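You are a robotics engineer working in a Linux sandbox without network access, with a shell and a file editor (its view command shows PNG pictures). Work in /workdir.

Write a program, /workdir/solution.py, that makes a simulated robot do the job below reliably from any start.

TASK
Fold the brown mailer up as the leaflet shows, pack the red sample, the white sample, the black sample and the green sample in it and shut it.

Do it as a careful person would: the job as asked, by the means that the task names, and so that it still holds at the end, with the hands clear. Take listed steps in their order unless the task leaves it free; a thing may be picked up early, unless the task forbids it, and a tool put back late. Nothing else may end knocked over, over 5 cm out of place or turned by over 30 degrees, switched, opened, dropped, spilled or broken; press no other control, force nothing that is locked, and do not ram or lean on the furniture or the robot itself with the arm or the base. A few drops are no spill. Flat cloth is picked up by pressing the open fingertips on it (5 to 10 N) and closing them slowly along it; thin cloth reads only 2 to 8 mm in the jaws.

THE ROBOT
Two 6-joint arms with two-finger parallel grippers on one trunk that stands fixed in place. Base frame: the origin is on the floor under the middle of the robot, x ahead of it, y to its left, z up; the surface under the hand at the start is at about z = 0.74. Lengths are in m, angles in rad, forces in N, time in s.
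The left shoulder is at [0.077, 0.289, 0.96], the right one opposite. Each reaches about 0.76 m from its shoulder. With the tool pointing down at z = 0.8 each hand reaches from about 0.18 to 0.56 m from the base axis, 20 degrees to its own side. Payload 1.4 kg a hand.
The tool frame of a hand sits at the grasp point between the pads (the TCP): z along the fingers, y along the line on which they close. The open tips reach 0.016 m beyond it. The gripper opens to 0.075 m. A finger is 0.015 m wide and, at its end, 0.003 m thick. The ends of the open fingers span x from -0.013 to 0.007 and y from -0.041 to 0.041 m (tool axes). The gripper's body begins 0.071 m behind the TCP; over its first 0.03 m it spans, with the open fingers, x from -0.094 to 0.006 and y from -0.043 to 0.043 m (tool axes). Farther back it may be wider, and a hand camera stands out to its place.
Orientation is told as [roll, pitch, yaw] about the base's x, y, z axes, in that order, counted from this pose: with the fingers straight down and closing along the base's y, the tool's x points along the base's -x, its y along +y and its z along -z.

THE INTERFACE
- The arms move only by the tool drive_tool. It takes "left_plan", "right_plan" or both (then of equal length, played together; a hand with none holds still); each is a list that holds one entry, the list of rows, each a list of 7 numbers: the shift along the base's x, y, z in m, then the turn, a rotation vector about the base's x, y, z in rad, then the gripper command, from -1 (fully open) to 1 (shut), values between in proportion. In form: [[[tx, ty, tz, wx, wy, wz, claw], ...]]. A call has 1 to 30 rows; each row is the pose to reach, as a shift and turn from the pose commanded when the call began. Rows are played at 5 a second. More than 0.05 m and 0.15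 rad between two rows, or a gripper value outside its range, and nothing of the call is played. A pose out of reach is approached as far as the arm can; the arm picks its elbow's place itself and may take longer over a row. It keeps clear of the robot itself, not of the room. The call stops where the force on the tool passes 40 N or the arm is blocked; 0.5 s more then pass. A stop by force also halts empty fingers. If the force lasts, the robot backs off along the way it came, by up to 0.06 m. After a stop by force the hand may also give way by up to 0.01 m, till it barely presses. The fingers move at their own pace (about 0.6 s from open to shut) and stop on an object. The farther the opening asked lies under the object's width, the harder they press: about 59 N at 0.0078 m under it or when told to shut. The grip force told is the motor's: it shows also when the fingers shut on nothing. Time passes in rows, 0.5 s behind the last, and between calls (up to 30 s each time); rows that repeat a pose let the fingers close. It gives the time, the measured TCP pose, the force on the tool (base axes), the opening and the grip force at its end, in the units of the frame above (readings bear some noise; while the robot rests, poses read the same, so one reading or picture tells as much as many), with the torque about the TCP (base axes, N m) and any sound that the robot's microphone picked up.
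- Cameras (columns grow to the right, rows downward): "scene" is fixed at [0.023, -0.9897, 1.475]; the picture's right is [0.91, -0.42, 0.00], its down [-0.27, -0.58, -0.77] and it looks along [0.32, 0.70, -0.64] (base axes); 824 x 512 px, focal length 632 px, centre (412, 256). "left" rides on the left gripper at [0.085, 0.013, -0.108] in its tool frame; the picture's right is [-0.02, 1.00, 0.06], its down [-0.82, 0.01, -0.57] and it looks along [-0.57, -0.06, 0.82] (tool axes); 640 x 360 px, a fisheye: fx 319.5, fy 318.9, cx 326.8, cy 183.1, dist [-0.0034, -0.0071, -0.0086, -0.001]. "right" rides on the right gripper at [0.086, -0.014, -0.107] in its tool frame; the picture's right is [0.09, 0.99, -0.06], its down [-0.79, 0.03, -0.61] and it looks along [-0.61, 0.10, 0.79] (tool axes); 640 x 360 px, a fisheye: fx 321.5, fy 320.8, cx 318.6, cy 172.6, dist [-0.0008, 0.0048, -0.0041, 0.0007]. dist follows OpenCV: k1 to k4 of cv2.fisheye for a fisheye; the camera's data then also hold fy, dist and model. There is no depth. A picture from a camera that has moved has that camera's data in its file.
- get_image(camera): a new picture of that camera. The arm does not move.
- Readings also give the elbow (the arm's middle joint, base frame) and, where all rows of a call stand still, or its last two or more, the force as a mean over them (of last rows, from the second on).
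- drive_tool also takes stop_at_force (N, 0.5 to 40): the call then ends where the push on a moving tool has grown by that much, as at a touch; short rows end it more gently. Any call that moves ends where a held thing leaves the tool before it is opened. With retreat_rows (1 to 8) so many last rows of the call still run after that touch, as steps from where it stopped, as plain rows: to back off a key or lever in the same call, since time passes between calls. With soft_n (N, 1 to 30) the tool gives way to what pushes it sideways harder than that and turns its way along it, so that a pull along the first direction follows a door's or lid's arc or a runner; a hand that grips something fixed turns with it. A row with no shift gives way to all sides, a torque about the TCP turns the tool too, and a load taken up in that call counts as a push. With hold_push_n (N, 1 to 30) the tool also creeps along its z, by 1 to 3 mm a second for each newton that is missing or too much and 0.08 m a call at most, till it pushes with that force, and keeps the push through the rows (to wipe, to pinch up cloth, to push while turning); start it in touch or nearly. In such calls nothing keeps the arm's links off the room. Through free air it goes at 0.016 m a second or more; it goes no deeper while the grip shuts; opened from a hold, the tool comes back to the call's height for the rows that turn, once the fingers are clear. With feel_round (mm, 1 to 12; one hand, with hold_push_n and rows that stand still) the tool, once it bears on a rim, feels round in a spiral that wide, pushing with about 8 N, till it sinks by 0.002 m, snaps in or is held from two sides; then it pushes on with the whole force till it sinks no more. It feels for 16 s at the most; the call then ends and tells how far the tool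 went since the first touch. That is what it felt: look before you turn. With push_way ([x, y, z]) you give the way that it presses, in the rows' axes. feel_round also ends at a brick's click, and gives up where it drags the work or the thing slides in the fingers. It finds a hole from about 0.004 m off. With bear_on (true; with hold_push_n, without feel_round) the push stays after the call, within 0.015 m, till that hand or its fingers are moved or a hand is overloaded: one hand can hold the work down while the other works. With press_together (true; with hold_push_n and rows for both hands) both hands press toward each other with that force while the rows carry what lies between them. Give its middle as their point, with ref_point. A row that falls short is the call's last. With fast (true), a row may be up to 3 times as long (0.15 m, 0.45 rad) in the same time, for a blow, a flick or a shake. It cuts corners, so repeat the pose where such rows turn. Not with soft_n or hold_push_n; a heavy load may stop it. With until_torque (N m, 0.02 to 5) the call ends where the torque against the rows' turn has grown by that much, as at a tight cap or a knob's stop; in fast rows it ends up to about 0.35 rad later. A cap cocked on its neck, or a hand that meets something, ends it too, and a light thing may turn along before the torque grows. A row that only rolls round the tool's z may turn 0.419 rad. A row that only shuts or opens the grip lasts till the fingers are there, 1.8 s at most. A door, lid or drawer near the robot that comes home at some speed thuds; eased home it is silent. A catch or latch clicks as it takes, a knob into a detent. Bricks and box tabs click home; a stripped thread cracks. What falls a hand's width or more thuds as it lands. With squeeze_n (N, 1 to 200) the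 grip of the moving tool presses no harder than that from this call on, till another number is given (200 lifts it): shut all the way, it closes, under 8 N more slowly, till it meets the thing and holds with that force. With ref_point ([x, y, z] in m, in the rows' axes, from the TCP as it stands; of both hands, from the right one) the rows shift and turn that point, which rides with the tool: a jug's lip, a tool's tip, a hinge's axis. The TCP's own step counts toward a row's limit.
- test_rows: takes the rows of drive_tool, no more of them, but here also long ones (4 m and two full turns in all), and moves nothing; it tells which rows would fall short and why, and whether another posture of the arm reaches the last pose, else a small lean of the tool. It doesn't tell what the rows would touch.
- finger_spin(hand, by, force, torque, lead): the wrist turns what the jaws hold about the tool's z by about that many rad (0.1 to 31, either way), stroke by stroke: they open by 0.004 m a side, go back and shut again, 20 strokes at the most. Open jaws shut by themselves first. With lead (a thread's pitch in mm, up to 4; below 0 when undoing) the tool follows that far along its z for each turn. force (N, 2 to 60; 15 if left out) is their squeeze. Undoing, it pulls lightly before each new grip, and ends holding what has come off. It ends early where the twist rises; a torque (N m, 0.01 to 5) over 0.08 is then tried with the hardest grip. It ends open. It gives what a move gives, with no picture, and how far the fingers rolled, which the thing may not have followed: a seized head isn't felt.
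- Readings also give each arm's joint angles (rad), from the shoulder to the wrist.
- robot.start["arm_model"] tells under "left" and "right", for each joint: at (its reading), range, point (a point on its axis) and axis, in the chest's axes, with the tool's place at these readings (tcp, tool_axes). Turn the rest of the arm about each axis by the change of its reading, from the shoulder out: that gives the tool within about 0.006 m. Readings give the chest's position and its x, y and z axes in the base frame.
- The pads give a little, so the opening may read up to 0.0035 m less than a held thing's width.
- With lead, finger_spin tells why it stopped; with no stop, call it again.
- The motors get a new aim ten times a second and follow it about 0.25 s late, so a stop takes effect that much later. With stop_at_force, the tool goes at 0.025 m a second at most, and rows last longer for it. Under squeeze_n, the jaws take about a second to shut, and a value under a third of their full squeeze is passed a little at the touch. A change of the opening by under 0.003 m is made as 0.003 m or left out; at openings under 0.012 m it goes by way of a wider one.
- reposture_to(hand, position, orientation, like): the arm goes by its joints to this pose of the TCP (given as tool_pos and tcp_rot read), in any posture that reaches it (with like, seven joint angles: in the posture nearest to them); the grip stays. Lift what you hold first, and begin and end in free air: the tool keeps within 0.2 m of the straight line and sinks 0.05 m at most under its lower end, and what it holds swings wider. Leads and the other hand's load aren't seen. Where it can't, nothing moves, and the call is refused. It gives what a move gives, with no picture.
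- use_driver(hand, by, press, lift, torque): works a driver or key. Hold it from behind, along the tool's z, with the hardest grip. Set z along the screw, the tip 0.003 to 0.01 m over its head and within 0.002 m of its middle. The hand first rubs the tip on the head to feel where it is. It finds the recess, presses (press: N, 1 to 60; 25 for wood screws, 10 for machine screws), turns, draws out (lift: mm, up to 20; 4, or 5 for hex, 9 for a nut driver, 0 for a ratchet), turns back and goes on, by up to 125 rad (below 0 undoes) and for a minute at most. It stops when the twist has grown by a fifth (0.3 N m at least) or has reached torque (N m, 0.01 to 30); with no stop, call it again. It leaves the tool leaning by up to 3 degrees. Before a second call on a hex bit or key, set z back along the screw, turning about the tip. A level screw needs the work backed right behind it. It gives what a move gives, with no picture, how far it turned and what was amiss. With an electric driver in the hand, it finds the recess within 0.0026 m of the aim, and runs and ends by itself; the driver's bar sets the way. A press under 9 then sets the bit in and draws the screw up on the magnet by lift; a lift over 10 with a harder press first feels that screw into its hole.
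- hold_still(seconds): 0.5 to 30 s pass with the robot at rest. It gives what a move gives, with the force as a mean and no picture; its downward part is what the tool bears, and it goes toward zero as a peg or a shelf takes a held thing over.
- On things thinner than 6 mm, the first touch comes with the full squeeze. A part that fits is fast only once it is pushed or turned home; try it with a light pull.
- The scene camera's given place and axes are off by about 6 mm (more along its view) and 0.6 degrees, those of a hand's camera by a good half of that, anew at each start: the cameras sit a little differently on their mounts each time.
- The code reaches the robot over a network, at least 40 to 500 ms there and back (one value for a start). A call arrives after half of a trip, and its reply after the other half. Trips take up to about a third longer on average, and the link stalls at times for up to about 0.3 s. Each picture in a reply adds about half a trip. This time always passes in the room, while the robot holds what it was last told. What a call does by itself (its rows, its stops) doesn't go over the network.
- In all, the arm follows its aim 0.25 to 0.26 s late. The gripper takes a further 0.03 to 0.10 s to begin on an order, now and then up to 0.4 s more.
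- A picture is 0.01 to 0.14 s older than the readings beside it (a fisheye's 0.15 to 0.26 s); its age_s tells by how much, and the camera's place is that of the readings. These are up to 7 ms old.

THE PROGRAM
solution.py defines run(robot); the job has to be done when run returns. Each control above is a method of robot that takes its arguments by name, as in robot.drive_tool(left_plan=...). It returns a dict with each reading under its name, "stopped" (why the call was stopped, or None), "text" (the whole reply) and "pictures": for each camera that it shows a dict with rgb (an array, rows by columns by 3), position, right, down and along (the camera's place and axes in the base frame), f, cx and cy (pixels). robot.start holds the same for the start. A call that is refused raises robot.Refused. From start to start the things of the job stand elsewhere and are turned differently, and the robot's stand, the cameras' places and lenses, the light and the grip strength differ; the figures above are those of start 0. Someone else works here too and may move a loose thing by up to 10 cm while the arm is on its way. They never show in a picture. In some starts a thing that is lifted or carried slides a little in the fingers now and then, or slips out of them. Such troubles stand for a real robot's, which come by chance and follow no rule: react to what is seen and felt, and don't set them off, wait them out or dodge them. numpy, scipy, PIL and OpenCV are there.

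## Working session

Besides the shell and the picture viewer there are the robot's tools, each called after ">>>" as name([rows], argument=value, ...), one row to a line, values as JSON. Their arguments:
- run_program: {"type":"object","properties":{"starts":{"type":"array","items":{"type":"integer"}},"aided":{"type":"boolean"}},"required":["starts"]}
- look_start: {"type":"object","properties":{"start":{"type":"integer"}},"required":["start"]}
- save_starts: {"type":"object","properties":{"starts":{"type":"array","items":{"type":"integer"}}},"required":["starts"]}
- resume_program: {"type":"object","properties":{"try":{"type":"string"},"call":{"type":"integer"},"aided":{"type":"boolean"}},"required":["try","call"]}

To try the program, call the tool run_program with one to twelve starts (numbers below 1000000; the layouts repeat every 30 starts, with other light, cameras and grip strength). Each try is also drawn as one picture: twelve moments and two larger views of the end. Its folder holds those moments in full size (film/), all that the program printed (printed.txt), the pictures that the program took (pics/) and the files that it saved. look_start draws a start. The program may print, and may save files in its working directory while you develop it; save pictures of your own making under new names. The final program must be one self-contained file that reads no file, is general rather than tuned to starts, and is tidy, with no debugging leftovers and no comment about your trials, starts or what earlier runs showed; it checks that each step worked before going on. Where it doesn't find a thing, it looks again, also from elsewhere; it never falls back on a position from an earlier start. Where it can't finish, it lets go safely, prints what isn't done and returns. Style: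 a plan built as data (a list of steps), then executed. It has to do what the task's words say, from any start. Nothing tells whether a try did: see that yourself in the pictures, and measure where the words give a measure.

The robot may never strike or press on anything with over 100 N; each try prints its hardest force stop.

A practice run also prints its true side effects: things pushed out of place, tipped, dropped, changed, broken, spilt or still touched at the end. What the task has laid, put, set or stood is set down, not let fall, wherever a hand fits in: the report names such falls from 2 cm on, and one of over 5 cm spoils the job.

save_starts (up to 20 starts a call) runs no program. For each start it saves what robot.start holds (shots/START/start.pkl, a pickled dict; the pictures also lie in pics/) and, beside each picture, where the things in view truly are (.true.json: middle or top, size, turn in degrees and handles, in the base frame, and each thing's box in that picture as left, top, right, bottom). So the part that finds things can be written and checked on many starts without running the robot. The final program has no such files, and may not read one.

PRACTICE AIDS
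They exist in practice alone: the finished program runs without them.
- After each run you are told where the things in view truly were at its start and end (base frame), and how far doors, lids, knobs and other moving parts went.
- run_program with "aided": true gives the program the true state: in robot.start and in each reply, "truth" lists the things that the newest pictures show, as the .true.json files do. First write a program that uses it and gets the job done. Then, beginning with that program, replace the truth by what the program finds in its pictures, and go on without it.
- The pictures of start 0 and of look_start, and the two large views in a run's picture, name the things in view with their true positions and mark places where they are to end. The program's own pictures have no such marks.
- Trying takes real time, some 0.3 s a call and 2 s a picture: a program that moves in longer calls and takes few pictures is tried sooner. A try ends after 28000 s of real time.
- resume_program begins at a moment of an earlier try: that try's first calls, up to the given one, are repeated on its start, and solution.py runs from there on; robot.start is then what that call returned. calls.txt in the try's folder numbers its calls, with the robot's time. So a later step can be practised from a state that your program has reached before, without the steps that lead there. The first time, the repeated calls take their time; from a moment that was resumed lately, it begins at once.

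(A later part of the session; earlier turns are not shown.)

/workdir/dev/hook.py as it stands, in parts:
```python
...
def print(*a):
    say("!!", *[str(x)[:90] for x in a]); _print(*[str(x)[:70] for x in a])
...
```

```bash
cd /workdir && cat src/30_eyes.py src/35_table.py
```

```text
# ---------------------------------------------------------------- pictures


class View:
    """One picture. Its camera's true pose, and with it the robot's outline, are filled in by Eyes."""

    def __init__(self, camera, picture, joints, gaps):
        self.camera, self.joints, self.gaps = camera, joints, gaps
        self.rgb = cv2.GaussianBlur(np.float32(picture["rgb"]), (0, 0), 0.8) + 4
        self.focal = np.array([picture["f"], picture.get("fy") or picture["f"]])
        self.centre = np.array([picture["cx"], picture["cy"]])
        self.fisheye = picture["dist"] if picture.get("model") == "fisheye" else None
        self.pose = shift(*np.multiply(picture["position"], 1000))
        left, _, right = np.linalg.svd(np.transpose([picture["right"], picture["down"], picture["along"]]))
        self.pose[:3, :3] = left @ right
        self.mount = inv(links(camera, joints[camera])[-1]) @ self.pose if camera in SIDE else self.pose
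        self.slack = np.zeros(6)
        self.clear = self.tint = self.brown = self.card = None

    def pixels(self, local):
        """Where points, given in the camera's own frame, fall in the picture."""
        if self.fisheye is None:
            return self.centre + self.focal * local[..., :2] / np.maximum(local[..., 2:], 1)
        radius = np.hypot(local[..., :1], local[..., 1:2]) + 1e-9
        angle = np.minimum(np.arctan2(radius, local[..., 2:]), 1.4)
        bent = angle * np.polyval([*self.fisheye[::-1], 1], angle ** 2)
        return self.centre + self.focal * local[..., :2] * (bent / radius)

    def project(self, points):
        return self.pixels(carry(inv(self.pose), points))

    def read(self, image, points):
        """The image's values at these points of the room, 0 outside the picture."""
        where = np.float32(self.project(points))
        return cv2.remap(image, where if where.ndim == 3 else where[None], None, cv2.INTER_LINEAR)

    def hide(self, balls):
        """Mark what the robot covers, and the dark corners of a fisheye."""
        clear = np.ones(self.rgb.shape[:2], np.uint8)
        if self.fisheye is not None:
            clear = cv2.circle(0 * clear, np.int32(self.centre).tolist(), int(0.96 * self.focal[0]), 1, -1)
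        ring = np.arange(0, 360, 30)[:, None]
        for middle, radius in zip(carry(inv(self.pose), balls[:, :3]), balls[:, 3]):
            if middle[2] > 0 and norm(middle) > 1.05 * radius:
                axes = np.linalg.svd(middle[None])[2] * radius / np.sqrt(1 - radius ** 2 / (middle @ middle))
                cv2.fillPoly(clear, [np.int32(self.pixels(middle + cos(ring) * axes[1] + sin(ring) * axes[2]))], 0)
        self.clear = np.float32(clear)

    def balance(self, white):
        """Express the colours against the table's: brightness, warmth and greenness, all as logarithms."""
        red, green, blue = np.moveaxis(np.log(self.rgb / np.float32(white)), -1, 0)
        self.tint = np.dstack([green, red - blue, green - (red + blue) / 2])
        self.brown = ramp(red - blue, 0.09, 0.25) * self.clear
        self.card = 2 * self.brown - self.clear

    def silhouette(self, mailer, folds, names=PANELS):
        mask = np.zeros(self.rgb.shape[:2], np.uint8)
        for name, pose in panel_poses(folds).items():
            for face in (-CARD / 2, CARD / 2) if name in names else ():
                outline = self.project(carry(mailer @ pose @ shift(z=face), EDGES[name][0]))
                cv2.fillPoly(mask, [np.int32(np.clip(outline, -3000, 3000) * 8)], 1, shift=3)
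        return np.float32(mask)

    def outline(self, mailer, folds, names):
        """The points of these panels that bound the mailer in the picture, and the outward way at each."""
        points, ways = [], []
        for name, pose in panel_poses(folds).items():
            if name in names:
                edge, way, corner = EDGES[name]
                points.append([carry(pose @ shift(z=face), edge[corner > 3]) for face in (-CARD / 2, CARD / 2)])
                ways.append(way[corner > 3] @ pose[:3, :3].T)
        points, ways = np.tile(np.concatenate(points, 1), (1, 2, 1)), np.vstack(ways)
        spots = self.project(carry(mailer, points))
        along = self.project(carry(mailer, points[0] + np.r_[ways, -ways])) - spots[0]
        outward = along[:, ::-1] * (1, -1) / (norm(along, axis=1, keepdims=True) + 1e-9)
        outer = ((spots * outward).sum(-1).argmax(0), np.arange(len(outward)))
        points, spots = points[outer], spots[outer]
        covered = profile(self.silhouette(mailer, folds), spots, outward, [-4, -2, 2, 3.5, 5]) > 0.5
        keep = (covered == (True, True, False, False, False)).all(1)
        return points[keep], spots[keep], outward[keep]

    def card_edges(self, spots, outward, span):
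        """How far outward of each spot the card ends, in pixels, and whether it ends within the span."""
        steps = np.arange(-span - 5, span + 5.1, 0.5)
        blue, warmth, clear = (profile(image, spots, outward, steps)
                               for image in (self.rgb[..., 2], self.tint[..., 1], self.clear))
        inner, outer = np.s_[:, 2:-18], np.s_[:, 18:-2]
        slope = blue[:, 11:-9] - blue[:, 9:-11]
        likely = (warmth[inner] - warmth[outer] > 0.15) & (blue[outer] > 1.2 * blue[inner])
        strength = slope * likely * (clear[inner] * clear[outer] > 0.9)
        rows, peak = np.arange(len(spots)), 1 + strength[:, 1:-1].argmax(1)
        before, at, after = (slope[rows, peak + step] for step in (-1, 0, 1))
        fine = np.clip(0.25 * (before - after) / np.minimum(before - 2 * at + after, -1e-6), -0.5, 0.5)
        return steps[10 + peak] + fine, (strength[rows, peak] > 2.5) & (at >= np.maximum(before, after))


def profile(image, spots, ways, steps):
    """The image's values along a line through each spot."""
    where = spots[:, None] + ways[:, None] * np.asarray(steps)[:, None]
    return ndimage.map_coordinates(image, [where[..., 1], where[..., 0]], order=1)


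def slopes(function, values, which):
    """The derivatives of a function by some of its values."""
    steps, base = 0.01 * np.eye(len(values)), function(values)
    result = np.zeros((len(base), len(values)))
    for index in which:
        result[:, index] = (function(values + steps[index]) - base) / 0.01
    return result


def fingertip(brightness, guess):
    """The pixel at which the dark finger near this guess ends."""
    corner = np.int32(guess) - (25, 22)
    patch = brightness[corner[1]:corner[1] + 50, corner[0]:corner[0] + 50]
    patch = cv2.resize(patch, None, fx=4, fy=4, interpolation=cv2.INTER_CUBIC)
    level = (np.percentile(patch[-30:], 15) + np.percentile(patch[:40], 30)) / 2
    for _ in range(2):
        blobs = ndimage.label(patch < level)[0]
        rows, columns = np.nonzero(blobs == 1 + np.bincount(blobs[-1], minlength=2)[1:].argmax())
        end = rows < rows.min() + 12
        column, row = columns[end].mean(), rows[end].mean() - 6.5
        level = ndimage.map_coordinates(patch, [[row - 15, row + 23], [column] * 2], order=1, mode="nearest").mean()
    return corner + (np.array([column, row]) + 0.5) / 4 - 0.5


class Eyes:
    """Keeps the mailer's place and the errors of the arms and cameras fitted to the pictures.

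    The flat blank serves as the gauge. Each arm has 24 errors: the offsets and the gains of its
    joints, and a shift and turn each of its base and of its camera.
    """
    PART = {"left": np.arange(24), "right": np.arange(24, 48), "scene": np.arange(48, 54)}
    SPOT, HEIGHT = np.arange(54, 57), 57

    def __init__(self):
        arm = np.diag([0.5] * 3 + [2.3] * 3 + [0.7] * 6 + [3] * 3 + [0.5, 0.5, 0.3] + [4] * 3 + [0.35] * 3)
        arm[12:14, 3:6] += 2.3 * np.array([(4.3, 0, 0), (0, 1.6, -0.75)])  # wrist offsets turn the tips more than move them
        spread = block_diag(arm, arm, np.diag([6, 6, 15, 0.6, 0.6, 0.6, 50, 50, 20, 10]))
        self.doubt = spread @ spread.T
        self.state = np.r_[np.zeros(57), 742]
        self.white = {}

    @property
    def spot(self):
        return self.state[self.SPOT]

    @property
    def table(self):
        return self.state[self.HEIGHT] - CARD / 2

    def mailer(self, state=None):
        x, y, yaw, z = (self.state if state is None else state)[-4:]
        return shift(x, y, z) @ turn(z=yaw)

    def tool(self, hand, joints, state=None):
        """Where the tool truly is when the joints read like this."""
        offsets, gains, base, _ = (self.state if state is None else state)[self.PART[hand]].reshape(4, 6)
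        joints = joints + offsets + gains / 100 * (joints - JOINT_MIDDLE)
        return arm_base(hand) @ nudge(base) @ inv(arm_base(hand)) @ links(hand, joints)[-1]

    def joints(self, hand, pose):
        """How the joints read when the tool truly has this pose, and what they have to spare."""
        offsets, gains, base, _ = self.state[self.PART[hand]].reshape(4, 6)
        joints, spare = joints_for(hand, arm_base(hand) @ inv(arm_base(hand) @ nudge(base)) @ pose)
        return joints - offsets - gains / 100 * (joints - JOINT_MIDDLE), spare

    def camera(self, view, state):
        on_mount = view.mount @ nudge(state[self.PART[view.camera][-6:]])
        return self.tool(view.camera, view.joints[view.camera], state) @ on_mount if view.camera in SIDE else on_mount

    def develop(self, views):
        """Give the views their true poses, mask the robot and take the colour cast out."""
        for view in views:
            view.pose = self.camera(view, self.state) @ nudge(view.slack)
            balls = {hand: arm_balls(hand, self.tool(hand, view.joints[hand]), view.gaps[hand]) for hand in SIDE}
            view.hide(np.vstack([some[:-2] if hand == view.camera else some + (0, 0, 0, 8)
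                                 for hand, some in balls.items()]))
        top = grid(np.arange(320, 680, 8), np.arange(-500, 500, 8), [self.table])
        for camera in {view.camera for view in views} - set(self.white):
            seen = np.vstack([view.read(view.rgb, top)[view.read(view.clear, top) > 0.99]
                              for view in views if view.camera == camera])
            self.white[camera] = np.median(seen[seen[:, 2] >= np.percentile(seen[:, 2], 75)], 0)
        for view in views:
            view.balance(self.white[view.camera])

    def fit_mounts(self, views):
        """Correct the place of each hand's camera by where it sees its own open fingertips."""
        for hand in SIDE:
            own = [view for view in views if view.camera == hand]
            view, mount = own[0], self.PART[hand][-6:]
            tips = [(7.5, side * (np.mean([each.gaps[hand] for each in own]) / 2 + 1.5), 15) for side in (1, -1)]

            def expected(state):
                return view.pixels(carry(inv(view.mount @ nudge(state[mount])), tips)).ravel()

            brightness = np.median([each.rgb.max(2) for each in own], 0)
            seen = np.ravel([fingertip(brightness, guess) for guess in expected(self.state).reshape(2, 2)])
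            start = self.state.copy()
            for _ in range(3):
                slope = slopes(expected, self.state, mount)
                gain = self.doubt @ slope.T @ inv(slope @ self.doubt @ slope.T + 0.6 ** 2 * np.eye(4))
                self.state = start + gain @ (seen - expected(self.state) + slope @ (self.state - start))
            self.doubt -= gain @ slope @ self.doubt

    def seek(self, views, folds, spots, step):
        """The spot, near one of these, where the mailer's shape best matches the brown in the views."""
        inside, outside = card_points(folds, 33), grid(np.arange(-180, 370, 26), np.arange(-286, 287, 26), [0])
        away = cKDTree(card_points(folds, 8)[:, :2]).query(outside[:, :2])[0]
        outside = outside[(away > 12) & (away < 45)]

        def score(some):
            on, off = (lay_out(some, points + (0, 0, self.table)) for points in (inside, outside))
            return sum(view.read(view.card, on).sum(1) - view.read(view.brown, off).sum(1) for view in views)

        return climb(score, spots, step, 4)

    def fit(self, views, folds, names=PANELS, spans=(16, 10, 6, 4, 3), learn=False):
        """Fit the mailer's outline to the views; with learn, fit the errors of the arms as well.

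        Returns the share of the outline in view that was found where it should be.
        """
        free = np.arange(len(self.state)) if learn else self.SPOT
        start, doubt = self.state.copy(), self.doubt.copy()
        doubt[self.SPOT, self.SPOT] += np.square([30, 30, 10])
        looseness = np.diag(1 / np.square([1.2, 1.2, 1.2, 0.25, 0.25, 0.25]))
        for span in spans:
            weight = inv(doubt)
            pull = weight @ (start - self.state)
            terms, hits, wanted = [], 0, 0
            for view in views:
                view.pose = self.camera(view, self.state) @ nudge(view.slack)
                points, spots, outward = view.outline(self.mailer(), folds, names)
                miss, found = view.card_edges(spots, outward, span)
                local = carry(inv(view.pose) @ self.mailer(), points)
                by_camera = slopes(lambda six: (view.pixels(carry(inv(nudge(six)), local)) * outward).sum(1),
                                   np.zeros(6), range(6))
                back = inv(self.camera(view, self.state)) @ self.mailer()
                by_state = slopes(lambda state: change(np.eye(4), back @ inv(self.mailer(state)) @ self.camera(view, state)),
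                                  self.state, np.intersect1d(free, [*self.PART[view.camera], *self.SPOT, self.HEIGHT]))
                trust = by_camera.T * found / ((span / 4) ** 2 + miss ** 2)
                stiff = trust @ by_camera
                push = trust @ miss + stiff @ view.slack
                give = inv(stiff + looseness * (1 if view.camera in SIDE else 400))
                weight += by_state.T @ (stiff - stiff @ give @ stiff) @ by_state
                pull += by_state.T @ (push - stiff @ give @ push)
                terms.append((give @ push, give @ stiff @ by_state))
                hits += np.sum(found & (abs(miss) < 1.5))
                wanted += np.sum(profile(view.clear, spots, outward, [-4, 4]).min(1) > 0.9)
            step = np.zeros(len(start))
            step[free] = solve(weight[np.ix_(free, free)], pull[free])
            self.state += step
            for view, (slack, relief) in zip(views, terms):
                view.slack = slack - relief @ step
        share = hits / max(wanted, 60)
        if learn and share > 0.6:
            self.doubt = inv(weight)
        elif learn:
            self.state = start
        self.develop(views)
        return share

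    def gauge(self, views, folds, name, angles):
        """The one of these angles of a crease that best matches the views, or else is nearest to the one in folds."""
        def match(angle):
            shapes = (view.silhouette(self.mailer(), {**folds, name: angle}) for view in views)
            return sum(np.vdot(shape, view.card) for shape, view in zip(shapes, views)) - 4 * abs(angle - folds[name])

        return max(angles, key=match)


# ---------------------------------------------------------------- things on the table


def paint(view, colour):
    """How much each pixel looks like the top of this sample, from 0 to 1."""
    light, warmth, green = np.moveaxis(view.tint, -1, 0)
    grey = ramp(warmth, 0.25, 0.1) * ramp(abs(green), 0.12, 0.07)
    dark = ramp(light - cv2.blur(cv2.dilate(light, np.ones((45, 45))), (25, 25)), -0.3, -0.55)
    like = {"red": ramp(warmth - 2 * green, 0.45, 0.7) * ramp(green, -0.02, -0.06),
            "green": ramp(green, 0.07, 0.14),
            "black": grey * np.maximum(dark * ramp(light, -0.25, -0.5), ramp(light, -0.7, -1)),
            "white": grey * (1 - dark) * ramp(light, -1, -0.7)}[colour]
    return like * view.clear


def find_sample(views, colour, floor, spots, step):
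    """The spot, near one of these, where a sample of this colour lies, and how well it matches (0 to 1).

    A sample has a painted top with a groove along it, and brown sides.
    """
    rim, along, corner = (part[::2] for part in trace(SAMPLE[:2] / 2 * [(1, 1), (1, -1), (-1, -1), (-1, 1)]))
    rim, outward = rim[corner > 3] + (0, 0, floor), np.cross((0, 0, 1), along[corner > 3])
    up = np.array([0, 0, SAMPLE[2]])
    top = np.vstack([rim - 1.5 * outward, grid((-20, 0, 20), (-11, 11), [floor])]) + up
    shape = (top[abs(top[:, 1]) > 3], grid(range(-25, 26, 10), [0], [floor]) + up,
             rim + 0.2 * up, rim + 0.85 * up, rim + 2 * outward + up, rim + 4 * outward)
    looks = []
    for view in views:
        like = paint(view, colour)
        line = cv2.morphologyEx(view.tint[..., 0] * (-1 if colour == "white" else 1), cv2.MORPH_TOPHAT, np.ones((9, 9)))
        looks.append((view, like, ramp(line, 0.02, 0.1) * view.clear, view.brown * (1 - like),
                      view.clear - (view.brown if colour == "white" else like)))

    def score(some):
        face, groove, low, high, beyond, before = (lay_out(some, points) for points in shape)
        normals = lay_out(some * (0, 0, 1), outward)
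        total, seen = np.zeros((5, len(some))), np.full((5, len(some)), 0.03)
        for view, like, line, side, unlike in looks:
            rays = view.pose[:3, 3] - high
            distance = norm(rays, axis=-1)
            shown = ramp((rays * normals).sum(-1) / distance, 0.08, 0.4)
            clear = view.read(view.clear, high)
            parts = ((view.read(like, face), clear), (view.read(unlike, beyond), clear),
                     ((view.read(side, low) + view.read(side, high)) / 2 * shown, clear * shown),
                     (view.read(view.brown, before) * shown, clear * shown), (view.read(line, groove), clear))
            sharpness = (view.focal[0] / distance[:, 0]) ** 2
            total += sharpness * [found.mean(1) for found, _ in parts]
            seen += sharpness * [could.mean(1) for _, could in parts]
        face, beyond, sides, before, groove = np.minimum(total / seen, 1)
        return face * (0.1 + 0.9 * beyond) * (0.2 + 0.8 * sides) * (1 - 0.7 * before) * (0.4 + 0.6 * groove)

    return climb(score, spots, step, 7)


def find_packed(views, colour, floor, spots):
    """As find_sample, for a sample on the brown floor of the box: only its paint tells it."""
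    top = grid(np.linspace(-28, 28, 8), (-18, -12, -6, 6, 12, 18), [floor + SAMPLE[2]])
    likes = [paint(view, colour) for view in views]

    def score(some):
        points = lay_out(some, top)
        return (sum(view.read(like, points) for view, like in zip(views, likes))
                / (0.1 + sum(view.read(view.clear, points) for view in views))).mean(1)

    return climb(score, spots, (5, 5, 12), 4)


class Table:
    """A map of the table top: how far each place is from its near edge and from anything in the way."""
    CELL, X, Y = 5, np.arange(60, 1000, 5), np.arange(-800, 801, 5)

    def __init__(self, views, mailer, samples):
        """The mailer and the samples, which can be moved, do not count as being in the way."""
        height = mailer[2, 3] - CARD / 2
        cells = grid(self.X, self.Y, [height]).reshape(len(self.X), len(self.Y), 3)
        x, y = cells[..., 0], cells[..., 1]
        boxes = lay_out(samples, grid((-0.5, 0.5), (-0.5, 0.5), (0, 1)) * (SAMPLE + (10, 10, 2)) + (0, 0, height))
        bare, seen = 0.05, 0.05
        for view in views:
            light, warmth, green = np.moveaxis(cv2.GaussianBlur(view.tint, (0, 0), 1), -1, 0)
            plain = (np.hypot(*np.gradient(light)) < 0.022) & (abs(warmth) < 0.24) & (abs(green) < 0.08) & (light > -0.9)
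            shown = cv2.erode(view.clear, np.ones((25, 25)))
            for corners in view.project(boxes):
                cv2.fillConvexPoly(shown, cv2.convexHull(np.int32(corners)), 0)
            rays = view.pose[:3, 3] - cells
            weight = view.read(cv2.erode(shown, np.ones((5, 5))), cells) * view.focal[0] * rays[..., 2] / (rays ** 2).sum(-1)
            bare, seen = bare + weight * view.read(np.float32(plain), cells), seen + weight
        loose = np.vstack([carry(mailer, card_points({}, 8)), *sample_points(samples)])
        away = cKDTree(loose[:, :2]).query(cells[..., :2], distance_upper_bound=50)[0]
        bare, covered = bare / seen, away < 26

        def edges(slope):
            """On lines of this slope: how sharply the bare top ends, and where, toward the robot and toward the wall."""
            use = ~covered & (abs(y) < 500)
            line = np.int32(np.clip((x - slope * y - self.X[0])[use] / self.CELL, 0, len(self.X) - 1))
            level = (np.bincount(line, bare[use], len(self.X)) + 1) / (np.bincount(line, None, len(self.X)) + 1)
            wide = ndimage.uniform_filter1d(level, 9)
            near = (np.roll(wide, -7) ** 4 - level) * (self.X < 380)
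            far = (np.roll(wide, 7) - level) * (self.X > self.X[near.argmax()] + 530)
            return near.max() + far.max(), slope, self.X[near.argmax()], self.X[far.argmax()]

        _, self.slope, self.near, far = max(map(edges, np.arange(-0.2, 0.2, 0.005)))
        depth = x - self.slope * y
        fringe = (depth < self.near + 25) | ((x < 250) & (abs(y) < 420))  # the edge, and the robot's own shadow
        blobs = ndimage.label((ndimage.uniform_filter(bare, 2) < 0.5) & ~covered & ~fringe)[0]
        free = ((blobs == 0) | (np.bincount(blobs.ravel())[blobs] < 30)) & (depth < far)
        patches = ndimage.label(ndimage.distance_transform_edt(free & (depth > self.near)) > 5)[0]
        top = patches == np.bincount(patches[(away < 8) & (patches > 0)]).argmax()
        free &= (ndimage.distance_transform_edt(~top) <= 6) | fringe
        self.distances = ndimage.distance_transform_edt(free) * self.CELL
        self.bare = bare

    def room(self, points):
        where = (np.moveaxis(points[..., :2] - (self.X[0], self.Y[0]), -1, 0)) / self.CELL
        return ndimage.map_coordinates(self.distances, where, order=1, mode="nearest")

    def inset(self, points):
        return points[..., 0] - self.slope * points[..., 1] - self.near


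def sample_points(spots, height=0):
    return lay_out(spots, grid(np.linspace(-0.5, 0.5, 7), np.linspace(-0.5, 0.5, 5), [0]) * SAMPLE + (0, 0, height))
```

```bash
cd /workdir && cat src/55_carry.py src/57_slide.py; cat dev/build; cat dev/hook.py
```

```text
# ---------------------------------------------------------------- carrying samples

SQUEEZE, HOVER = 15, 55
Grip = namedtuple("Grip", "hand twist lean ahead", defaults=[0])
SLOTS = [(x, side * 42, lean, ahead) for x, lean, ahead in ((29, 38, -8), (-21, 22, 0)) for side in (1, -1)]
DOORSTEP = (0, 215)


def on_sample(job, spot, grip, rise=0, gap=WIDEST, press=0):
    frame = shift(*spot[:2], job.eyes.table) @ turn(z=spot[2] + grip.twist)
    return placed(frame, aim((grip.ahead, 0, 6 + rise), tilt(0, grip.lean), gap, force=(0, 0, -press)))


def clearance(job, hand, path, things):
    """About how many mm the arm has to spare along a path; things is a tree of points to keep off."""
    least = np.inf
    for goal in path:
        balls = arm_balls(hand, goal.pose, goal.gap)
        middles, radii = balls[:, :3], balls[:, 3]
        height = middles[:, 2] - radii - job.eyes.table
        clutter = np.maximum(job.table.room(middles) - radii - 10 + height / 7, height - 275) / 2
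        least = min(least, 3 * (job.eyes.joints(hand, goal.pose)[1] - 2), before_trunk(balls) - 5, clutter.min(),
                    height[radii > 12].min() - 8, (things.query(middles)[0] - radii).min() - 2)
    return least


def plan_carry(job, colour, targets):
    """A grip on the sample and the first of the target spots to which it can be carried."""
    spot = job.samples[colour]
    others = [sample_points(place, job.eyes.table + SAMPLE[2])[0] for name, place in job.samples.items() if name != colour]
    card = carry(job.eyes.mailer(), card_points(job.folds, 10))
    things = cKDTree(np.vstack([card[card[:, 2] > job.eyes.table + 5], np.zeros((1, 3)), *others]))
    hand = "left" if spot[1] > job.berth[1] else "right"
    options = []
    for twist, cost in ((0, 0), (90, 15), (14, 20), (-14, 20), (27, 35), (-27, 35)):
        for grip in (Grip(hand, twist + half, lean) for half in (0, 180) for lean in (0, 15, -15, 30, 42)):
            room = clearance(job, hand, [on_sample(job, spot, grip, rise) for rise in (0, HOVER)], things)
            if room > 0:
                room = min(room, clearance(job, hand, way_to(job, on_sample(job, spot, grip, HOVER), hand), things))
                options.append((cost + abs(grip.lean) / 2 + abs(wrap(spot[2] + grip.twist)) / 15 - min(room, 25), room, grip))
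    for _, room, grip in sorted(options):
        for target in targets if room > 0 else ():
            start, end, down, up = (on_sample(job, *at) for at in (
                (spot, grip, 28), (target, grip, 28), (target, grip), (target, grip, HOVER)))
            if clearance(job, hand, [down], things) > 5 and clearance(
                    job, hand, way_to(job, up, hand) + level(job.hands.swing(hand, end, start)), things) > 0:
                return grip, target
    raise Trouble(f"no way to take the {colour} sample")


def way_to(job, goal, hand):
    """From the hand's home to an aim low over the table, coming down only at the end."""
    above = goal._replace(pose=shift(-15, 0, 45) @ goal.pose)
    home = placed(np.eye(4), HOME, SIDE[hand])
    return [home, *job.hands.swing(hand, above, home), goal]


def level(path):
    return [goal._replace(pose=shift(z=path[-1].pose[2, 3] - goal.pose[2, 3]) @ goal.pose) for goal in path]


def take(job, colour, grip):
    """From hovering over the sample, look at it closely and grip it."""
    before = job.samples[colour]
    near = before + grid(np.arange(-24, 25, 12), np.arange(-24, 25, 12), (-30, 0, 30))
    need(job.spy(job.look([grip.hand]), colour, near), f"the {colour} sample is no longer there")
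    spot = job.samples[colour]
    need(norm(spot[:2] - before[:2]) < 15 and abs(spot[2] - before[2]) < 15, f"the {colour} sample has moved")
    del job.samples[colour]
    job.hands.move({grip.hand: [on_sample(job, spot, grip, rise) for rise in (30, 18, 9, 3, 0)]}, wait=0.2)
    job.hands.move({grip.hand: [on_sample(job, spot, grip, gap=0)]}, wait=0.8, squeeze_n=SQUEEZE)
    still_held(job, colour, grip)
    return spot


def still_held(job, colour, grip):
    width = SAMPLE[0 if grip.twist % 180 == 90 else 1]
    need(abs(job.hands.gap(grip.hand) - width) < 6, f"the {colour} sample is not in the fingers")


def put(job, spot, grip, height, gap, rise):
    """Set the held sample down, open to the gap and rise."""
    at = partial(on_sample, job, spot, grip)
    job.hands.move({grip.hand: [at(height + 8, 0), at(height + 3, 0), at(height, 0, 1.5)]}, 80, 0.2)
    job.hands.move({grip.hand: [at(height, gap)] * 4 + [at(height + 20, gap), at(rise, gap)]}, 80)


def move_sample(job, colour, targets):
    """Carry a sample low over the table to the first target spot that can be reached."""
    grip, target = plan_carry(job, colour, targets)
    hand = grip.hand
    job.visit(HOME, np.eye(4))
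    job.hands.move({hand: way_to(job, on_sample(job, job.samples[colour], grip, HOVER), hand)}, 200, 0.2)
    spot = take(job, colour, grip)
    start, end = on_sample(job, spot, grip, 28, 0), on_sample(job, target, grip, 28, 0)
    job.hands.move({hand: [start] + level(job.hands.swing(hand, end, start))})
    still_held(job, colour, grip)
    put(job, target, grip, 0, WIDEST, HOVER)
    seen = job.spy(job.look([hand]), colour, target + grid((-12, 0, 12), (-12, 0, 12), [wrap(grip.twist, 90)]))
    job.hands.move({hand: way_to(job, on_sample(job, target, grip, HOVER), hand)[::-1]}, 200, squeeze_n=200)
    need(seen, f"the {colour} sample is not where it was put")


def in_room(spot, x, y, yaw):
    """A spot given in the frame of another spot, in the room."""
    return np.r_[lay_out(spot, [(x, y, 0)])[0, 0, :2], spot[2] + yaw]


def pack(job, colour):
    """Lay the sample square beside the box, take it by its ends and set it into a free corner."""
    if colour not in job.samples and is_packed(job, colour):
        return
    take_stock(job)
    hand = "left" if job.samples[colour][1] > job.berth[1] else "right"
    doorstep = in_room(job.eyes.spot, DOORSTEP[0], SIDE[hand] * DOORSTEP[1], 90)
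    for _ in range(3):
        off = job.samples[colour] - doorstep
        if norm(off[:2]) < 15 and abs(wrap(off[2], 180)) < 12:
            break
        move_sample(job, colour, [doorstep + (0, 0, yaw) for yaw in (0, 180, 45, 225, 135, 315, 90, 270)])
    else:
        raise Trouble(f"the {colour} sample does not lie ready")
    job.visit(LOOKOUT)
    job.locate(job.look(), BODY)
    taken = np.array([(0, 0, 0), *job.packed.values()])

    def worth(slot):
        return min(norm(taken[:, :2] - in_room(job.eyes.spot, *slot[:2], 0)[:2], axis=1).min(), 42), slot[1] * SIDE[hand]

    x, y, lean, ahead = max(SLOTS, key=worth)
    slot, grip = in_room(job.eyes.spot, x, y, 90), Grip(hand, -90, lean, ahead)
    job.samples[colour][2] = slot[2] + wrap(job.samples[colour][2] - slot[2], 180)
    job.visit(HOME, np.eye(4))
    job.hands.move({hand: way_to(job, on_sample(job, job.samples[colour], grip, HOVER), hand)}, 200, 0.2)
    spot = take(job, colour, grip)
    gate = in_room(job.eyes.spot, x - 15, SIDE[hand] * DOORSTEP[1], 90)
    job.hands.move({hand: [on_sample(job, spot, grip, 25, 0), on_sample(job, gate, grip, 82, 0)]})
    still_held(job, colour, grip)
    job.hands.move({hand: [on_sample(job, in_room(job.eyes.spot, x - 10, y, 90), grip, 82, 0),
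                           on_sample(job, slot, grip, 45, 0)]}, 120)
    still_held(job, colour, grip)
    put(job, slot, grip, CARD, 69, 45)
    job.hands.move({hand: [on_sample(job, in_room(job.eyes.spot, x - 15, y, 90), grip, 110, 69)]}, squeeze_n=200)


def is_packed(job, colour):
    job.visit(LOOKOUT)
    views = job.look()
    job.locate(views, BODY)
    spots = np.array([in_room(job.eyes.spot, *spot) for spot in grid(range(-42, 43, 12), range(-72, 73, 12), range(0, 180, 30))])
    spot, match = find_packed(views[:2], colour, job.eyes.table + CARD, spots)
    if match > 0.3:
        job.packed[colour] = spot
        job.samples.pop(colour, None)
    return colour in job.packed


# ---------------------------------------------------------------- sliding the blank to where both hands reach it

BEST_SPOT = np.array([390, 0, 0])
RIM = np.vstack([edge[0][::3] for edge in EDGES.values()])
WRISTS = grid((-20, 30, 80), (-360, -300, -240, 240, 300, 360), [0])
FINGERS = np.vstack([grid(range(-135, 330, 15), range(-180, 181, 15), [0]), grid(range(-45, 20, 15), range(-315, 316, 15), [0]),
                     grid(range(-30, 50, 15), range(-255, 256, 15), [0])])
HUB = 70


def glide(start, end, shares):
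    """Spots of the blank on its way between two spots, as it turns about its hub."""
    start, end = (in_room(spot, HUB, 0, 0) for spot in (start, end))
    return np.array([in_room(start + (end - start) * share, -HUB, 0, 0) for share in shares])


def spots_along(route):
    return np.vstack([glide(a, b, np.linspace(0, 1, 2 + int(norm((b - a) * (1, 1, 4)) / 15))) for a, b in zip(route, route[1:])])


def plan_route(job):
    """Choose where to fold the blank, the way to slide it there, and a berth for the box."""
    table, start = job.table, job.eyes.spot

    def pinch(spots, points, wanted):
        return np.maximum(wanted - table.room(lay_out(spots, points)), 0).max(1)

    spots = BEST_SPOT + grid(np.arange(-24, 25, 4), np.arange(-72, 73, 6), np.arange(-6, 7, 2))
    overhang = np.maximum(8 - table.inset(lay_out(spots, grid([-100], (-168, 168), [0]))).min(1), 0)
    awkward = (((spots - BEST_SPOT) / (5, 12, 1.5)) ** 2).sum(1) + pinch(spots, WRISTS, 30) / 2
    job.berth = spots[awkward.argmin()]
    end = spots[np.argmin(awkward + overhang + 2 * pinch(spots, RIM, 22) + 10 * (table.room(lay_out(spots, RIM)) < 5).sum(1))]
    routes = [[start, end]]
    for x, y in grid(np.arange(360, 500, 20), np.arange(-80, 161, 20)):
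        routes.append([start, *(in_room((x, y, yaw), -HUB, 0, 0) for yaw in (start[2], end[2])), end])

    def cost(route):
        way = spots_along(route)
        return len(way) + 5 * len(route) + 3 * pinch(way, RIM, 30).max() + max(120 - lay_out(way, RIM)[..., 0].min(), 0)

    job.route = min(routes, key=cost)


def make_room(job):
    """Move aside each sample that the blank or the folding hands would meet."""
    take_stock(job)
    plan_route(job)
    swept = cKDTree(np.vstack([*lay_out(spots_along(job.route), np.vstack([RIM, card_points({}, 20)]))])[:, :2])
    worked = cKDTree(lay_out(job.route[-1], FINGERS)[0, :, :2])

    def leeway(points):
        return np.minimum(swept.query(points[:, :2])[0] - 25, worked.query(points[:, :2])[0] - 20)

    for colour in sorted(job.samples, key=lambda name: -abs(job.samples[name][1])):
        spot = job.samples[colour]
        if leeway(sample_points(spot)[0]).min() < 0:
            side = 1 if spot[1] > job.berth[1] else -1
            places = grid(np.arange(250, 580, 15), side * np.arange(150, 520, 15))
            others = cKDTree([place[:2] for name, place in job.samples.items() if name != colour])
            room = np.min([leeway(places) - 35, job.table.inset(places) - 42, job.table.room(places) - 60,
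                           others.query(places)[0] - 85], 0)
            costs = norm(places - spot[:2], axis=1) / 2 + norm(places - (400, side * 300), axis=1) - 3 * np.minimum(room, 25)
            best = places[room > 0][costs[room > 0].argsort()[:60:3]]
            move_sample(job, colour, [np.r_[place, spot[2] + yaw] for place in best for yaw in (0, 40, -40, 80, -80)])


def drag(job, start, end):
    """Press both fingertips on the card and take it from one spot to the other."""
    flat = card_points(job.folds, 12)
    flat = flat[flat[:, 2] < 1]
    tree = cKDTree(flat)
    flat = flat[tree.query_ball_point(flat, 46, return_length=True) >= 43]
    tracks = lay_out(glide(start, end, np.linspace(0, 1, 7)), flat + (0, 0, job.eyes.table + CARD))
    downs, pulls, ups = {}, {}, {}
    for hand, side in SIDE.items():
        costs = norm((tracks[..., :2] - (380, side * 115)) * (1, 1.5), axis=-1) + 5 * np.maximum(50 - job.table.inset(tracks), 0)
        track = tracks[:, costs.max(0).argmin()]
        lean = tilt(side * 22, 8)
        downs[hand] = [aim(track[0] + (0, 0, z), lean, force=(0, 0, -push)) for z, push in ((60, 0), (8, 0), (2, 0), (0, 8))]
        pulls[hand] = [aim(b, lean, force=5 * (b - a) / (norm(b - a) + 0.1) - (0, 0, 8)) for a, b in zip(track, track[1:])]
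        ups[hand] = [aim(track[-1] + (0, 0, z), lean) for z in (0, 10, 70)]
    job.hands.move(downs)
    job.hands.move(pulls, 60, 0.2)
    job.hands.move(ups)


def slide_blank(job):
    while len(job.route) > 1:
        goal = job.route[1]
        for _ in range(12):
            start = job.eyes.spot
            off = in_room(goal, HUB, 0, 0) - in_room(start, HUB, 0, 0)
            if all(abs(off) < ((6, 9, 3) if len(job.route) == 2 else (20, 20, 8))):
                break
            end = glide(start, goal, [min(1, 130 / norm(off * (1, 1, 3.5)))])[0]
            drag(job, start, end)
            job.eyes.state[Eyes.SPOT] = end
            job.visit(SURVEY[1], np.eye(4))
            job.locate(job.look())
        else:
            raise Trouble("the blank does not follow the fingers")
        del job.route[0]


def calibrate(job):
    """Learn the arms' errors anew, in attitudes like those of the folding."""
    views = []
    for goal in CLOSE_UPS + [LOOKOUT]:
        job.visit(goal)
        views += job.look(SIDE)
    need(job.eyes.fit(views, job.folds, learn=True) > 0.6, "the blank is not where it was")


#!/usr/bin/env python
"build [final] [last=N] [first=N] [from=RUNDIR:CALL] [extra.py ...]"
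import sys,glob,pickle,zlib,base64,os
os.chdir('/workdir'); A=dict(a.split('=') for a in sys.argv[1:] if '=' in a)
s=''.join(open(f).read() for f in sorted(glob.glob('src/[0-9]*.py')))
if 'final' not in sys.argv:
    blob,first,n=None,0,0
    if 'from' in A:
        d,n=A['from'].split(':'); n=int(n); d,=glob.glob('runs/%s*'%d) if '_' not in d else ['runs/'+d]; first,b=pickle.load(open(d+'/states.pkl','rb'))[n]; blob=base64.b64encode(zlib.compress(b)).decode(); print('resume',d,n,'step',first)
    s+='\n_BLOB,_FIRST,_LAST,_N0=%r,%d,%s,%d\n'%(blob,int(A.get('first',first)),int(A['last'])+1 if 'last' in A else None,n)+open('dev/hook.py').read()+''.join(open(a).read() for a in sys.argv[1:] if a.endswith('.py'))
compile(s,'solution.py','exec'); open('solution.py','w').write(s)


# ================================================================ development hook
import pickle as _pk, base64 as _b64, time as _time, zlib as _z, traceback as _tb
np.set_printoptions(precision=1, suppress=True, linewidth=200)
_OUT = []
def say(*a):
    _OUT.append(" ".join(map(str, a))); open("out.txt", "w").write("\n".join(_OUT) + "\n")
_print = print
def print(*a):
    say("!!", *[str(x)[:90] for x in a]); _print(*[str(x)[:70] for x in a])
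_ABBR = {"front wall": "F", "back wall": "B", "lid": "LID", "tuck flap": "TK"}
for _h in SIDE:
    for _k, _v in (("lid wing", "W"), ("front ear", "fe"), ("back ear", "be"), ("outer wall", "O"), ("wall top", "T"), ("inner wall", "I")):
        _ABBR[f"{_h} {_k}"] = _h[0] + _v
class _Spy:
    def __init__(s, robot):
        s.r, s.start, s.Refused, s.n, s.T, s.age, s.log, s.t = robot, robot.start, robot.Refused, _N0, {}, {}, [], 0; s.note("start", {**robot.start, "text": ""})
    def note(s, name, d):
        for t in d.get("truth", []): s.T[t["name"]] = t; s.age[t["name"]] = s.n
        s.t = d.get("time_s", s.t)
        e = {k: v for k, v in d.items() if k not in ("pictures", "arm_model")}; e["n"] = s.n; e["call"] = name
        e["where"] = " ".join([f.name for f in _tb.extract_stack() if "solution" in f.filename and f.name not in ("note", "g", "play", "move", "go", "view", "run", "carry_out", "<listcomp>", "<dictcomp>")][-1:])
        e["pictures"] = {c: {**p, "rgb": cv2.imencode(".jpg", np.uint8(p["rgb"]), [1, 97, cv2.IMWRITE_JPEG_SAMPLING_FACTOR, cv2.IMWRITE_JPEG_SAMPLING_FACTOR_444])[1]} for c, p in (d.get("pictures") or {}).items()}
        j = getattr(s, "job", None)
        if j: e.update(state=j.eyes.state.copy(), folds=dict(j.folds), white=dict(j.eyes.white))
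        s.log.append(e)
        for line in d.get("text", "").split("\n"):
            if re.search("heard|leant|out of reach|stopped in", line): say("   #%d" % s.n, line[:80])
    def __getattr__(s, name):
        f = getattr(s.r, name)
        def g(**k):
            d = f(**k); s.n += 1; s.note(name, d); return d
        return g
def _true(job, name="brown mailer"):
    t = job.hands.robot.T.get(name)
    return None if t is None else np.r_[np.multiply(t["centre"][:2], 1000), wrap(t["yaw"] + 90 * (name == "brown mailer")), t["centre"][2] * 1000]
def _status(job, tag):
    r = job.hands.robot; t = _true(job); o = "#%d %.0fs %s | %s" % (r.n, r.t, tag, np.int32(np.round(job.eyes.state[-4:])))
    if t is not None and r.n - r.age["brown mailer"] < 4: d = job.eyes.state[-4:] - t; d[2] = wrap(d[2]); o += " err%s" % d
    A = {a: round(r.T["brown mailer " + k]["now"]) for k, a in _ABBR.items() if r.n - r.age.get("brown mailer " + k, -9) < 4}
    o += "".join(" %s%d" % (a, v) for a, v in A.items() if abs(v - _SEEN.get(a, 0)) > 2)
    _SEEN.update({a: v for a, v in A.items() if abs(v - _SEEN.get(a, 0)) > 2}); say(o)
_SEEN = {}
def peek(job, tag, cameras=("scene",)):
    for c in cameras: job.hands.robot.get_image(camera=c)
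    _status(job, "  ." + tag + " g%.0f/%.0f" % (job.hands.gap("left"), job.hands.gap("right")))
def _wrap(cls, name, after):
    f = getattr(cls, name)
    def g(self, *a, **k):
        out = f(self, *a, **k); after(self, out, *a, **k); return out
    setattr(cls, name, g)
def _after_spy(job, out, views, colour, *a, **k):
    t = _true(job, colour + " sample"); s = job.samples.get(colour)
    if not out or t is None or norm(s[:2] - t[:2]) > 4 or abs(wrap(s[2] - t[2], 180)) > 5: say("   spy", colour, out, s, "true", t)
def _after_fit(eyes, out, *a, **k):
    if out < 0.7: say("   fit %.2f" % out, eyes.spot)
def _after_gauge(job, out, views, name, *a, **k):
    key = {"front": "front wall", "back": "back wall", "flap": "tuck flap"}.get(name, name.replace("outer", "outer wall").replace("top", "wall top").replace("inner", "inner wall").replace("wing", "lid wing"))
    t = job.hands.robot.T.get("brown mailer " + key)
    if t is None or abs(t["now"] - out) > 6: say("   gauge", name, out, "true", t and t["now"])
_wrap(Job, "spy", _after_spy); _wrap(Eyes, "fit", _after_fit); _wrap(Job, "gauge", _after_gauge)
def _freeze(job):
    d = {k: v for k, v in vars(job).items() if k not in ("eyes", "hands", "table")}
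    h = {k: v for k, v in vars(job.hands).items() if k not in ("robot", "eyes", "reading")}; h["aims"] = {k: tuple(v) for k, v in h["aims"].items()}
    t = job.table and {k: np.float16(v) if k == "distances" else v for k, v in vars(job.table).items() if k != "bare"}
    return _pk.dumps((d, vars(job.eyes), h, t))
def _thaw(job, blob):
    d, e, h, t = _pk.loads(blob); vars(job).update(d); vars(job.eyes).update(e); job.hands.move({k: [Aim(*v)] for k, v in h["aims"].items()})
    if t: job.table = Table.__new__(Table); vars(job.table).update(t); job.table.distances = np.float64(job.table.distances)
_STATES = {}
def mark(job, index):
    _STATES[job.hands.robot.n] = index, _freeze(job)
class _Halt(BaseException): pass
_Job0, _plan0, _carry0, _run0 = Job, make_plan, carry_out, run
def Job(robot):
    job = robot.job = _Job0(robot)
    if _BLOB: _thaw(job, _z.decompress(_b64.b64decode(_BLOB)))
    return job
def make_plan():
    return _plan0()[_FIRST:_LAST]
def carry_out(job, step):
    names = [s.name for s in _plan0()]; index = names.index(step.name) if step.name in names else -1
    mark(job, index); ok = _carry0(job, step); _status(job, "%d %s" % (index, step.name[:24])); mark(job, index + 1); return ok
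def run(robot):
    spy = _Spy.__new__(_Spy); spy.job = None; spy.__init__(robot); t0 = _time.time()
    try: _run0(spy)
    except _Halt: say("halt")
    except Exception: say(_tb.format_exc()[-900:])
    say("real %.0fs cpu %.0fs" % (_time.time() - t0, _time.process_time()))
    _pk.dump(spy.log, open("log.pkl", "wb")); _pk.dump(_STATES, open("states.pkl", "wb"))
```

```bash
cd /workdir && sed -n 450,470p runs/057*/calls.txt | cut -c1-260; dev/tr 057 454 462
```

```text
450 665.3 s get_image
451 666.6 s drive_tool
452 666.8 s get_image
453 668.9 s drive_tool
454 669.1 s get_image
455 669.3 s get_image
456 669.5 s get_image
457 675.1 s drive_tool
458 675.3 s get_image
459 677.5 s drive_tool
460 677.6 s get_image
461 678.6 s drive_tool
462 678.8 s get_image
463 680.2 s drive_tool
464 680.4 s get_image
465 682.5 s drive_tool
466 682.6 s get_image
467 685.0 s drive_tool
468 685.1 s get_image
469 686.7 s drive_tool
470 686.8 s get_image

457 crease_li L 62,69,117 g61 R 121,-185,133 g75  |
459 crease_li L 62,70,116 g33  | M(384,1,747,-3,0) red(418,40,757,86,0) whi(413,-40,757,86,0) bla(360,-42,757,87,0) gre(367,46,757,86,0) lW-6 LID-5
461 crease_li L 62,72,111 g33 F-4,-1,4  |
```

```bash
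cd /workdir && cat dev/load.py | head -60; cat dev/tr | head -40; python - <<'E'
import pickle
L=pickle.load(open('runs/057_start7/log.pkl','rb'))
for e in L:
    if e['n'] in (457,459,461): print(e['n'], e['text'][:900]); print()
E
dev/pics 057 458-460
```

```text
import sys,glob,pickle,time,os
os.chdir('/workdir')
for f in sorted(glob.glob('/workdir/src/[0-9]*.py')): exec(compile(open(f).read(),f,'exec'))
np.set_printoptions(precision=1,suppress=True,linewidth=200)
def readpose(d,h):
    r,p,y=np.degrees(d[h+'_tcp_rot']); return shift(*np.multiply(d[h+'_tool_pos'],1000))@turn(z=y)@turn(y=p)@turn(x=r)@DOWN
def oldviews(path):
    L=pickle.load(open(path+'/log.pkl','rb')); V=[]; T={}
    for d in L:
        for t in d.get('truth',[]): T[t['name']]=t
        if d['tag']=='pic':
            for c,p in d['pictures'].items(): V.append(View(c,p,{h:joints_for(h,readpose(d,h))[0] for h in SIDE},{h:d[h+'_opening']*1000 for h in SIDE}))
    return V,T
def sheet(ims,cols,w,path='tmp/a.png'):
    ims=[cv2.resize(np.uint8(np.clip(i,0,255)),(w,int(w*ims[0].shape[0]/ims[0].shape[1])),interpolation=cv2.INTER_AREA) for i in ims]; ims+=[ims[0]*0]*(-len(ims)%cols)
    cv2.imwrite(path,np.vstack([np.hstack(ims[i:i+cols]) for i in range(0,len(ims),cols)])[...,::-1])
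SURV=(1,2,4,7,9,12,15,16,19,20,24,25)
def surveyed(s):
    V,T=oldviews(f'runs/049_start{s}'); e=Eyes(); e.state,e.doubt,sl=pickle.load(open(f'tmp/s{s}.pkl','rb'))
    for v,x in zip(V,sl): v.slack=x
    e.develop(V); return V,T,e
def getlog(d):
    if '_' not in d: d,=[os.path.basename(x) for x in glob.glob('runs/%s_*'%d)]
    return pickle.load(open('runs/%s/log.pkl'%d,'rb'))
def eyes_at(e):
    y=Eyes(); y.state=e['state'].copy(); y.white=dict(e['white']); return y
def jts(e): return {h:joints_for(h,readpose(e,h))[0] for h in SIDE}
def viewat(L,n,y=None):
    e=[x for x in L if x['n']==n][0]; r=[x for x in L if x['n']<=n and 'left_tool_pos' in x][-1]; (c,p),=e['pictures'].items()
    v=View(c,{**p,'rgb':cv2.imdecode(p['rgb'],1)},jts(r),{h:r[h+'_opening']*1000 for h in SIDE})
    if y is not False: (y or eyes_at(e)).develop([v])
    return v
def truthat(L,n):
    T={}
    for e in L:
        if e['n']<=n:
            for t in e.get('truth',[]): T[t['name']]=t
    return T
def jobat(d,n):
    if '_' not in d: d,=[os.path.basename(x) for x in glob.glob('runs/%s_*'%d)]
    dd,e,h,t=pickle.loads(pickle.load(open('runs/%s/states.pkl'%d,'rb'))[n][1]); j=Job.__new__(Job); vars(j).update(dd); j.eyes=Eyes(); vars(j.eyes).update(e)
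    j.hands=Hands.__new__(Hands); h['aims']={k:Aim(*v) for k,v in h['aims'].items()}; vars(j.hands).update(h); j.hands.eyes=j.eyes
    if t: j.table=Table.__new__(Table); vars(j.table).update(t); j.table.distances=np.float64(j.table.distances)
    return j
#!/usr/bin/env python
"tr RUN a b [w]: tips in mailer frame (w: world), forces, gaps per call; truth changes"
exec(open('/workdir/dev/load.py').read())
L=getlog(sys.argv[1]); a,b=map(int,sys.argv[2:4]); AB={"front wall": "F", "back wall": "B", "lid": "LID", "tuck flap": "TK"}; seen={}
for h in SIDE:
    for k, v in (("lid wing", "W"), ("front ear", "fe"), ("back ear", "be"), ("outer wall", "O"), ("wall top", "T"), ("inner wall", "I")): AB[f"{h} {k}"] = h[0] + v
I=lambda v:','.join('%d'%round(x) for x in v)
for e in L:
    o=''
    if 'left_tool_pos' in e and 'state' in e:
        y=eyes_at(e); M=shift(z=-y.table) if 'w' in sys.argv[4:] else inv(y.mailer()); q=jts(e); o='\n%d %s'%(e['n'],e.get('where','')[:9])
        for h in SIDE:
            v=np.r_[carry(M@y.tool(h,q[h]),TIP),e[h+'_opening']*1000,e[h+'_ft_force']]
            if abs(v-seen.get(h,0)).max()>2.5 and 'q' not in sys.argv[4:]: o+=' %s %s g%.0f'%(h[0].upper(),I(v[:3]),v[3])+(' F'+I(v[4:]) if abs(v[4:]).max()>3.5 else ''); seen[h]=v
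        o+=' '+(e['stopped'] or '')[:70]+''.join(re.findall('heard.*',e['text']))+' |'
    for t in e.get('truth',[]):
        k=t['name'].replace('brown mailer ','')
        if k in AB and abs(t['now']-seen.get(k,0))>2.5: o+=' %s%d'%(AB[k],round(t['now'])); seen[k]=t['now']
        if k=='brown mailer' or 'sample' in k:
            v=np.r_[np.multiply(t['centre'],1000),wrap(t['yaw']+90*(k=='brown mailer')),t.get('tilt',0)]
            if abs(v-seen.get(k,0)).max()>1.5: o+=' %s(%s)'%('M' if k=='brown mailer' else k[:3],I(v)); seen[k]=v
    if a<=e['n']<=b: print(o,end='')
print()
457 time_s: 675.1
left_tool_pos: [0.447, 0.0822, 0.8708]
left_tcp_rot: [-0.023, 1.15, 1.552]
left_ft_force: [0.8, 0.3, -0.7]
left_moment: [-0.03, -0.02, 0.03]
left_opening: 0.0614
left_grip_force: 0.0
left_joint angles: [0.124, 0.74, 0.0, 1.895, 0.227, 0.438, 1.868]
left_elbow: [0.2571, 0.276, 1.1549]
right_tool_pos: [0.5176, -0.2136, 0.8943]
right_tcp_rot: [-0.15, 1.192, -1.759]
right_ft_force: [-0.3, -0.6, -0.4]
right_moment: [0.0, 0.0, 0.02]
right_opening: 0.0746
right_grip_force: 0.0
right_joint angles: [-0.185, 1.087, 0.0, 1.131, 1.302, 0.405, 1.222]
right_elbow: [0.3091, -0.3469, 1.0829]
left joints allow a turn about the tool's z of: [4.014, -0.175]
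right joints allow a turn about the tool's z of: [0.698, -3.316]
chest position: [-0.0001, -0.0, 0.96]
chest axes: [[1.0, 0.0, 0.0], [0.0, 1.0, 0.0], [0.0, 0.0, 1.0]]
stops so far: 1, the hardest at 40 N

459 time_s: 677.5
left_tool_pos: [0.4471, 0.0828, 0.8702]
left_tcp_rot: [-0.03, 1.148, 1.545]
left_ft_force: [-0.4, -0.5, 0.5]
left_mean force: [0.44, -0.07, -0.38]
left_moment: [-0.13, -0.11, 0.05]
left_opening: 0.0333
left_grip_force: 52.6
left_joint angles: [0.122, 0.742, 0.0, 1.895, 0.225, 0.44, 1.864]
left_elbow: [0.2571, 0.276, 1.1549]
right_tool_pos: [0.5177, -0.2136, 0.8943]
right_tcp_rot: [-0.15, 1.192, -1.759]
right_ft_force: [-1.5, 1.1, 0.4]
right_mean force: [-0.58, 0.28, 0.28]
right_moment: [-0.03, 0.01, -0.02]
right_opening: 0.0746
right_grip_force: 0.1
right_joint angles: [-0.185, 1.087, 0.0, 1.131, 1.302, 0.405, 1.222]
right_elbow: [0.3091, -0.3469, 1.0829]
left joints allow a turn about the tool's z of: [4.014, -0.175]
chest position: [-0.0001, -0.0, 0.96]
chest axes: [[1.0, 0.0, 0.0], [0.0, 1.0, 0.0], [0.0, 0.0, 1.0]]
stops so far: 1, the hardest at 40 N

461 time_s: 678.6
left_tool_pos: [0.4475, 0.0847, 0.8657]
left_tcp_rot: [-0.026, 1.127, 1.55]
left_ft_force: [-3.7, -1.1, 4.3]
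left_moment: [-0.45, -0.15, 0.05]
left_opening: 0.0333
left_grip_force: 53.3
left_joint angles: [0.119, 0.745, 0.0, 1.89, 0.246, 0.461, 1.847]
left_elbow: [0.258, 0.276, 1.154]
right_tool_pos: [0.5176, -0.2135, 0.8943]
right_tcp_rot: [-0.15, 1.192, -1.759]
right_ft_force: [-0.4, 0.2, -0.3]
right_moment: [-0.02, 0.0, 0.0]
right_opening: 0.0746
right_grip_force: 0.0
right_joint angles: [-0.185, 1.087, 0.0, 1.131, 1.302, 0.405, 1.222]
right_elbow: [0.3091, -0.3469, 1.0829]
left joints allow a turn about the tool's z of: [4.014, -0.175]
chest position: [-0.0001, -0.0, 0.96]
chest axes: [[1.0, 0.0, 0.0], [0.0, 1.0, 0.0], [0.0, 0.0, 1.0]]
stops so far: 1, the hardest at 40 N
```

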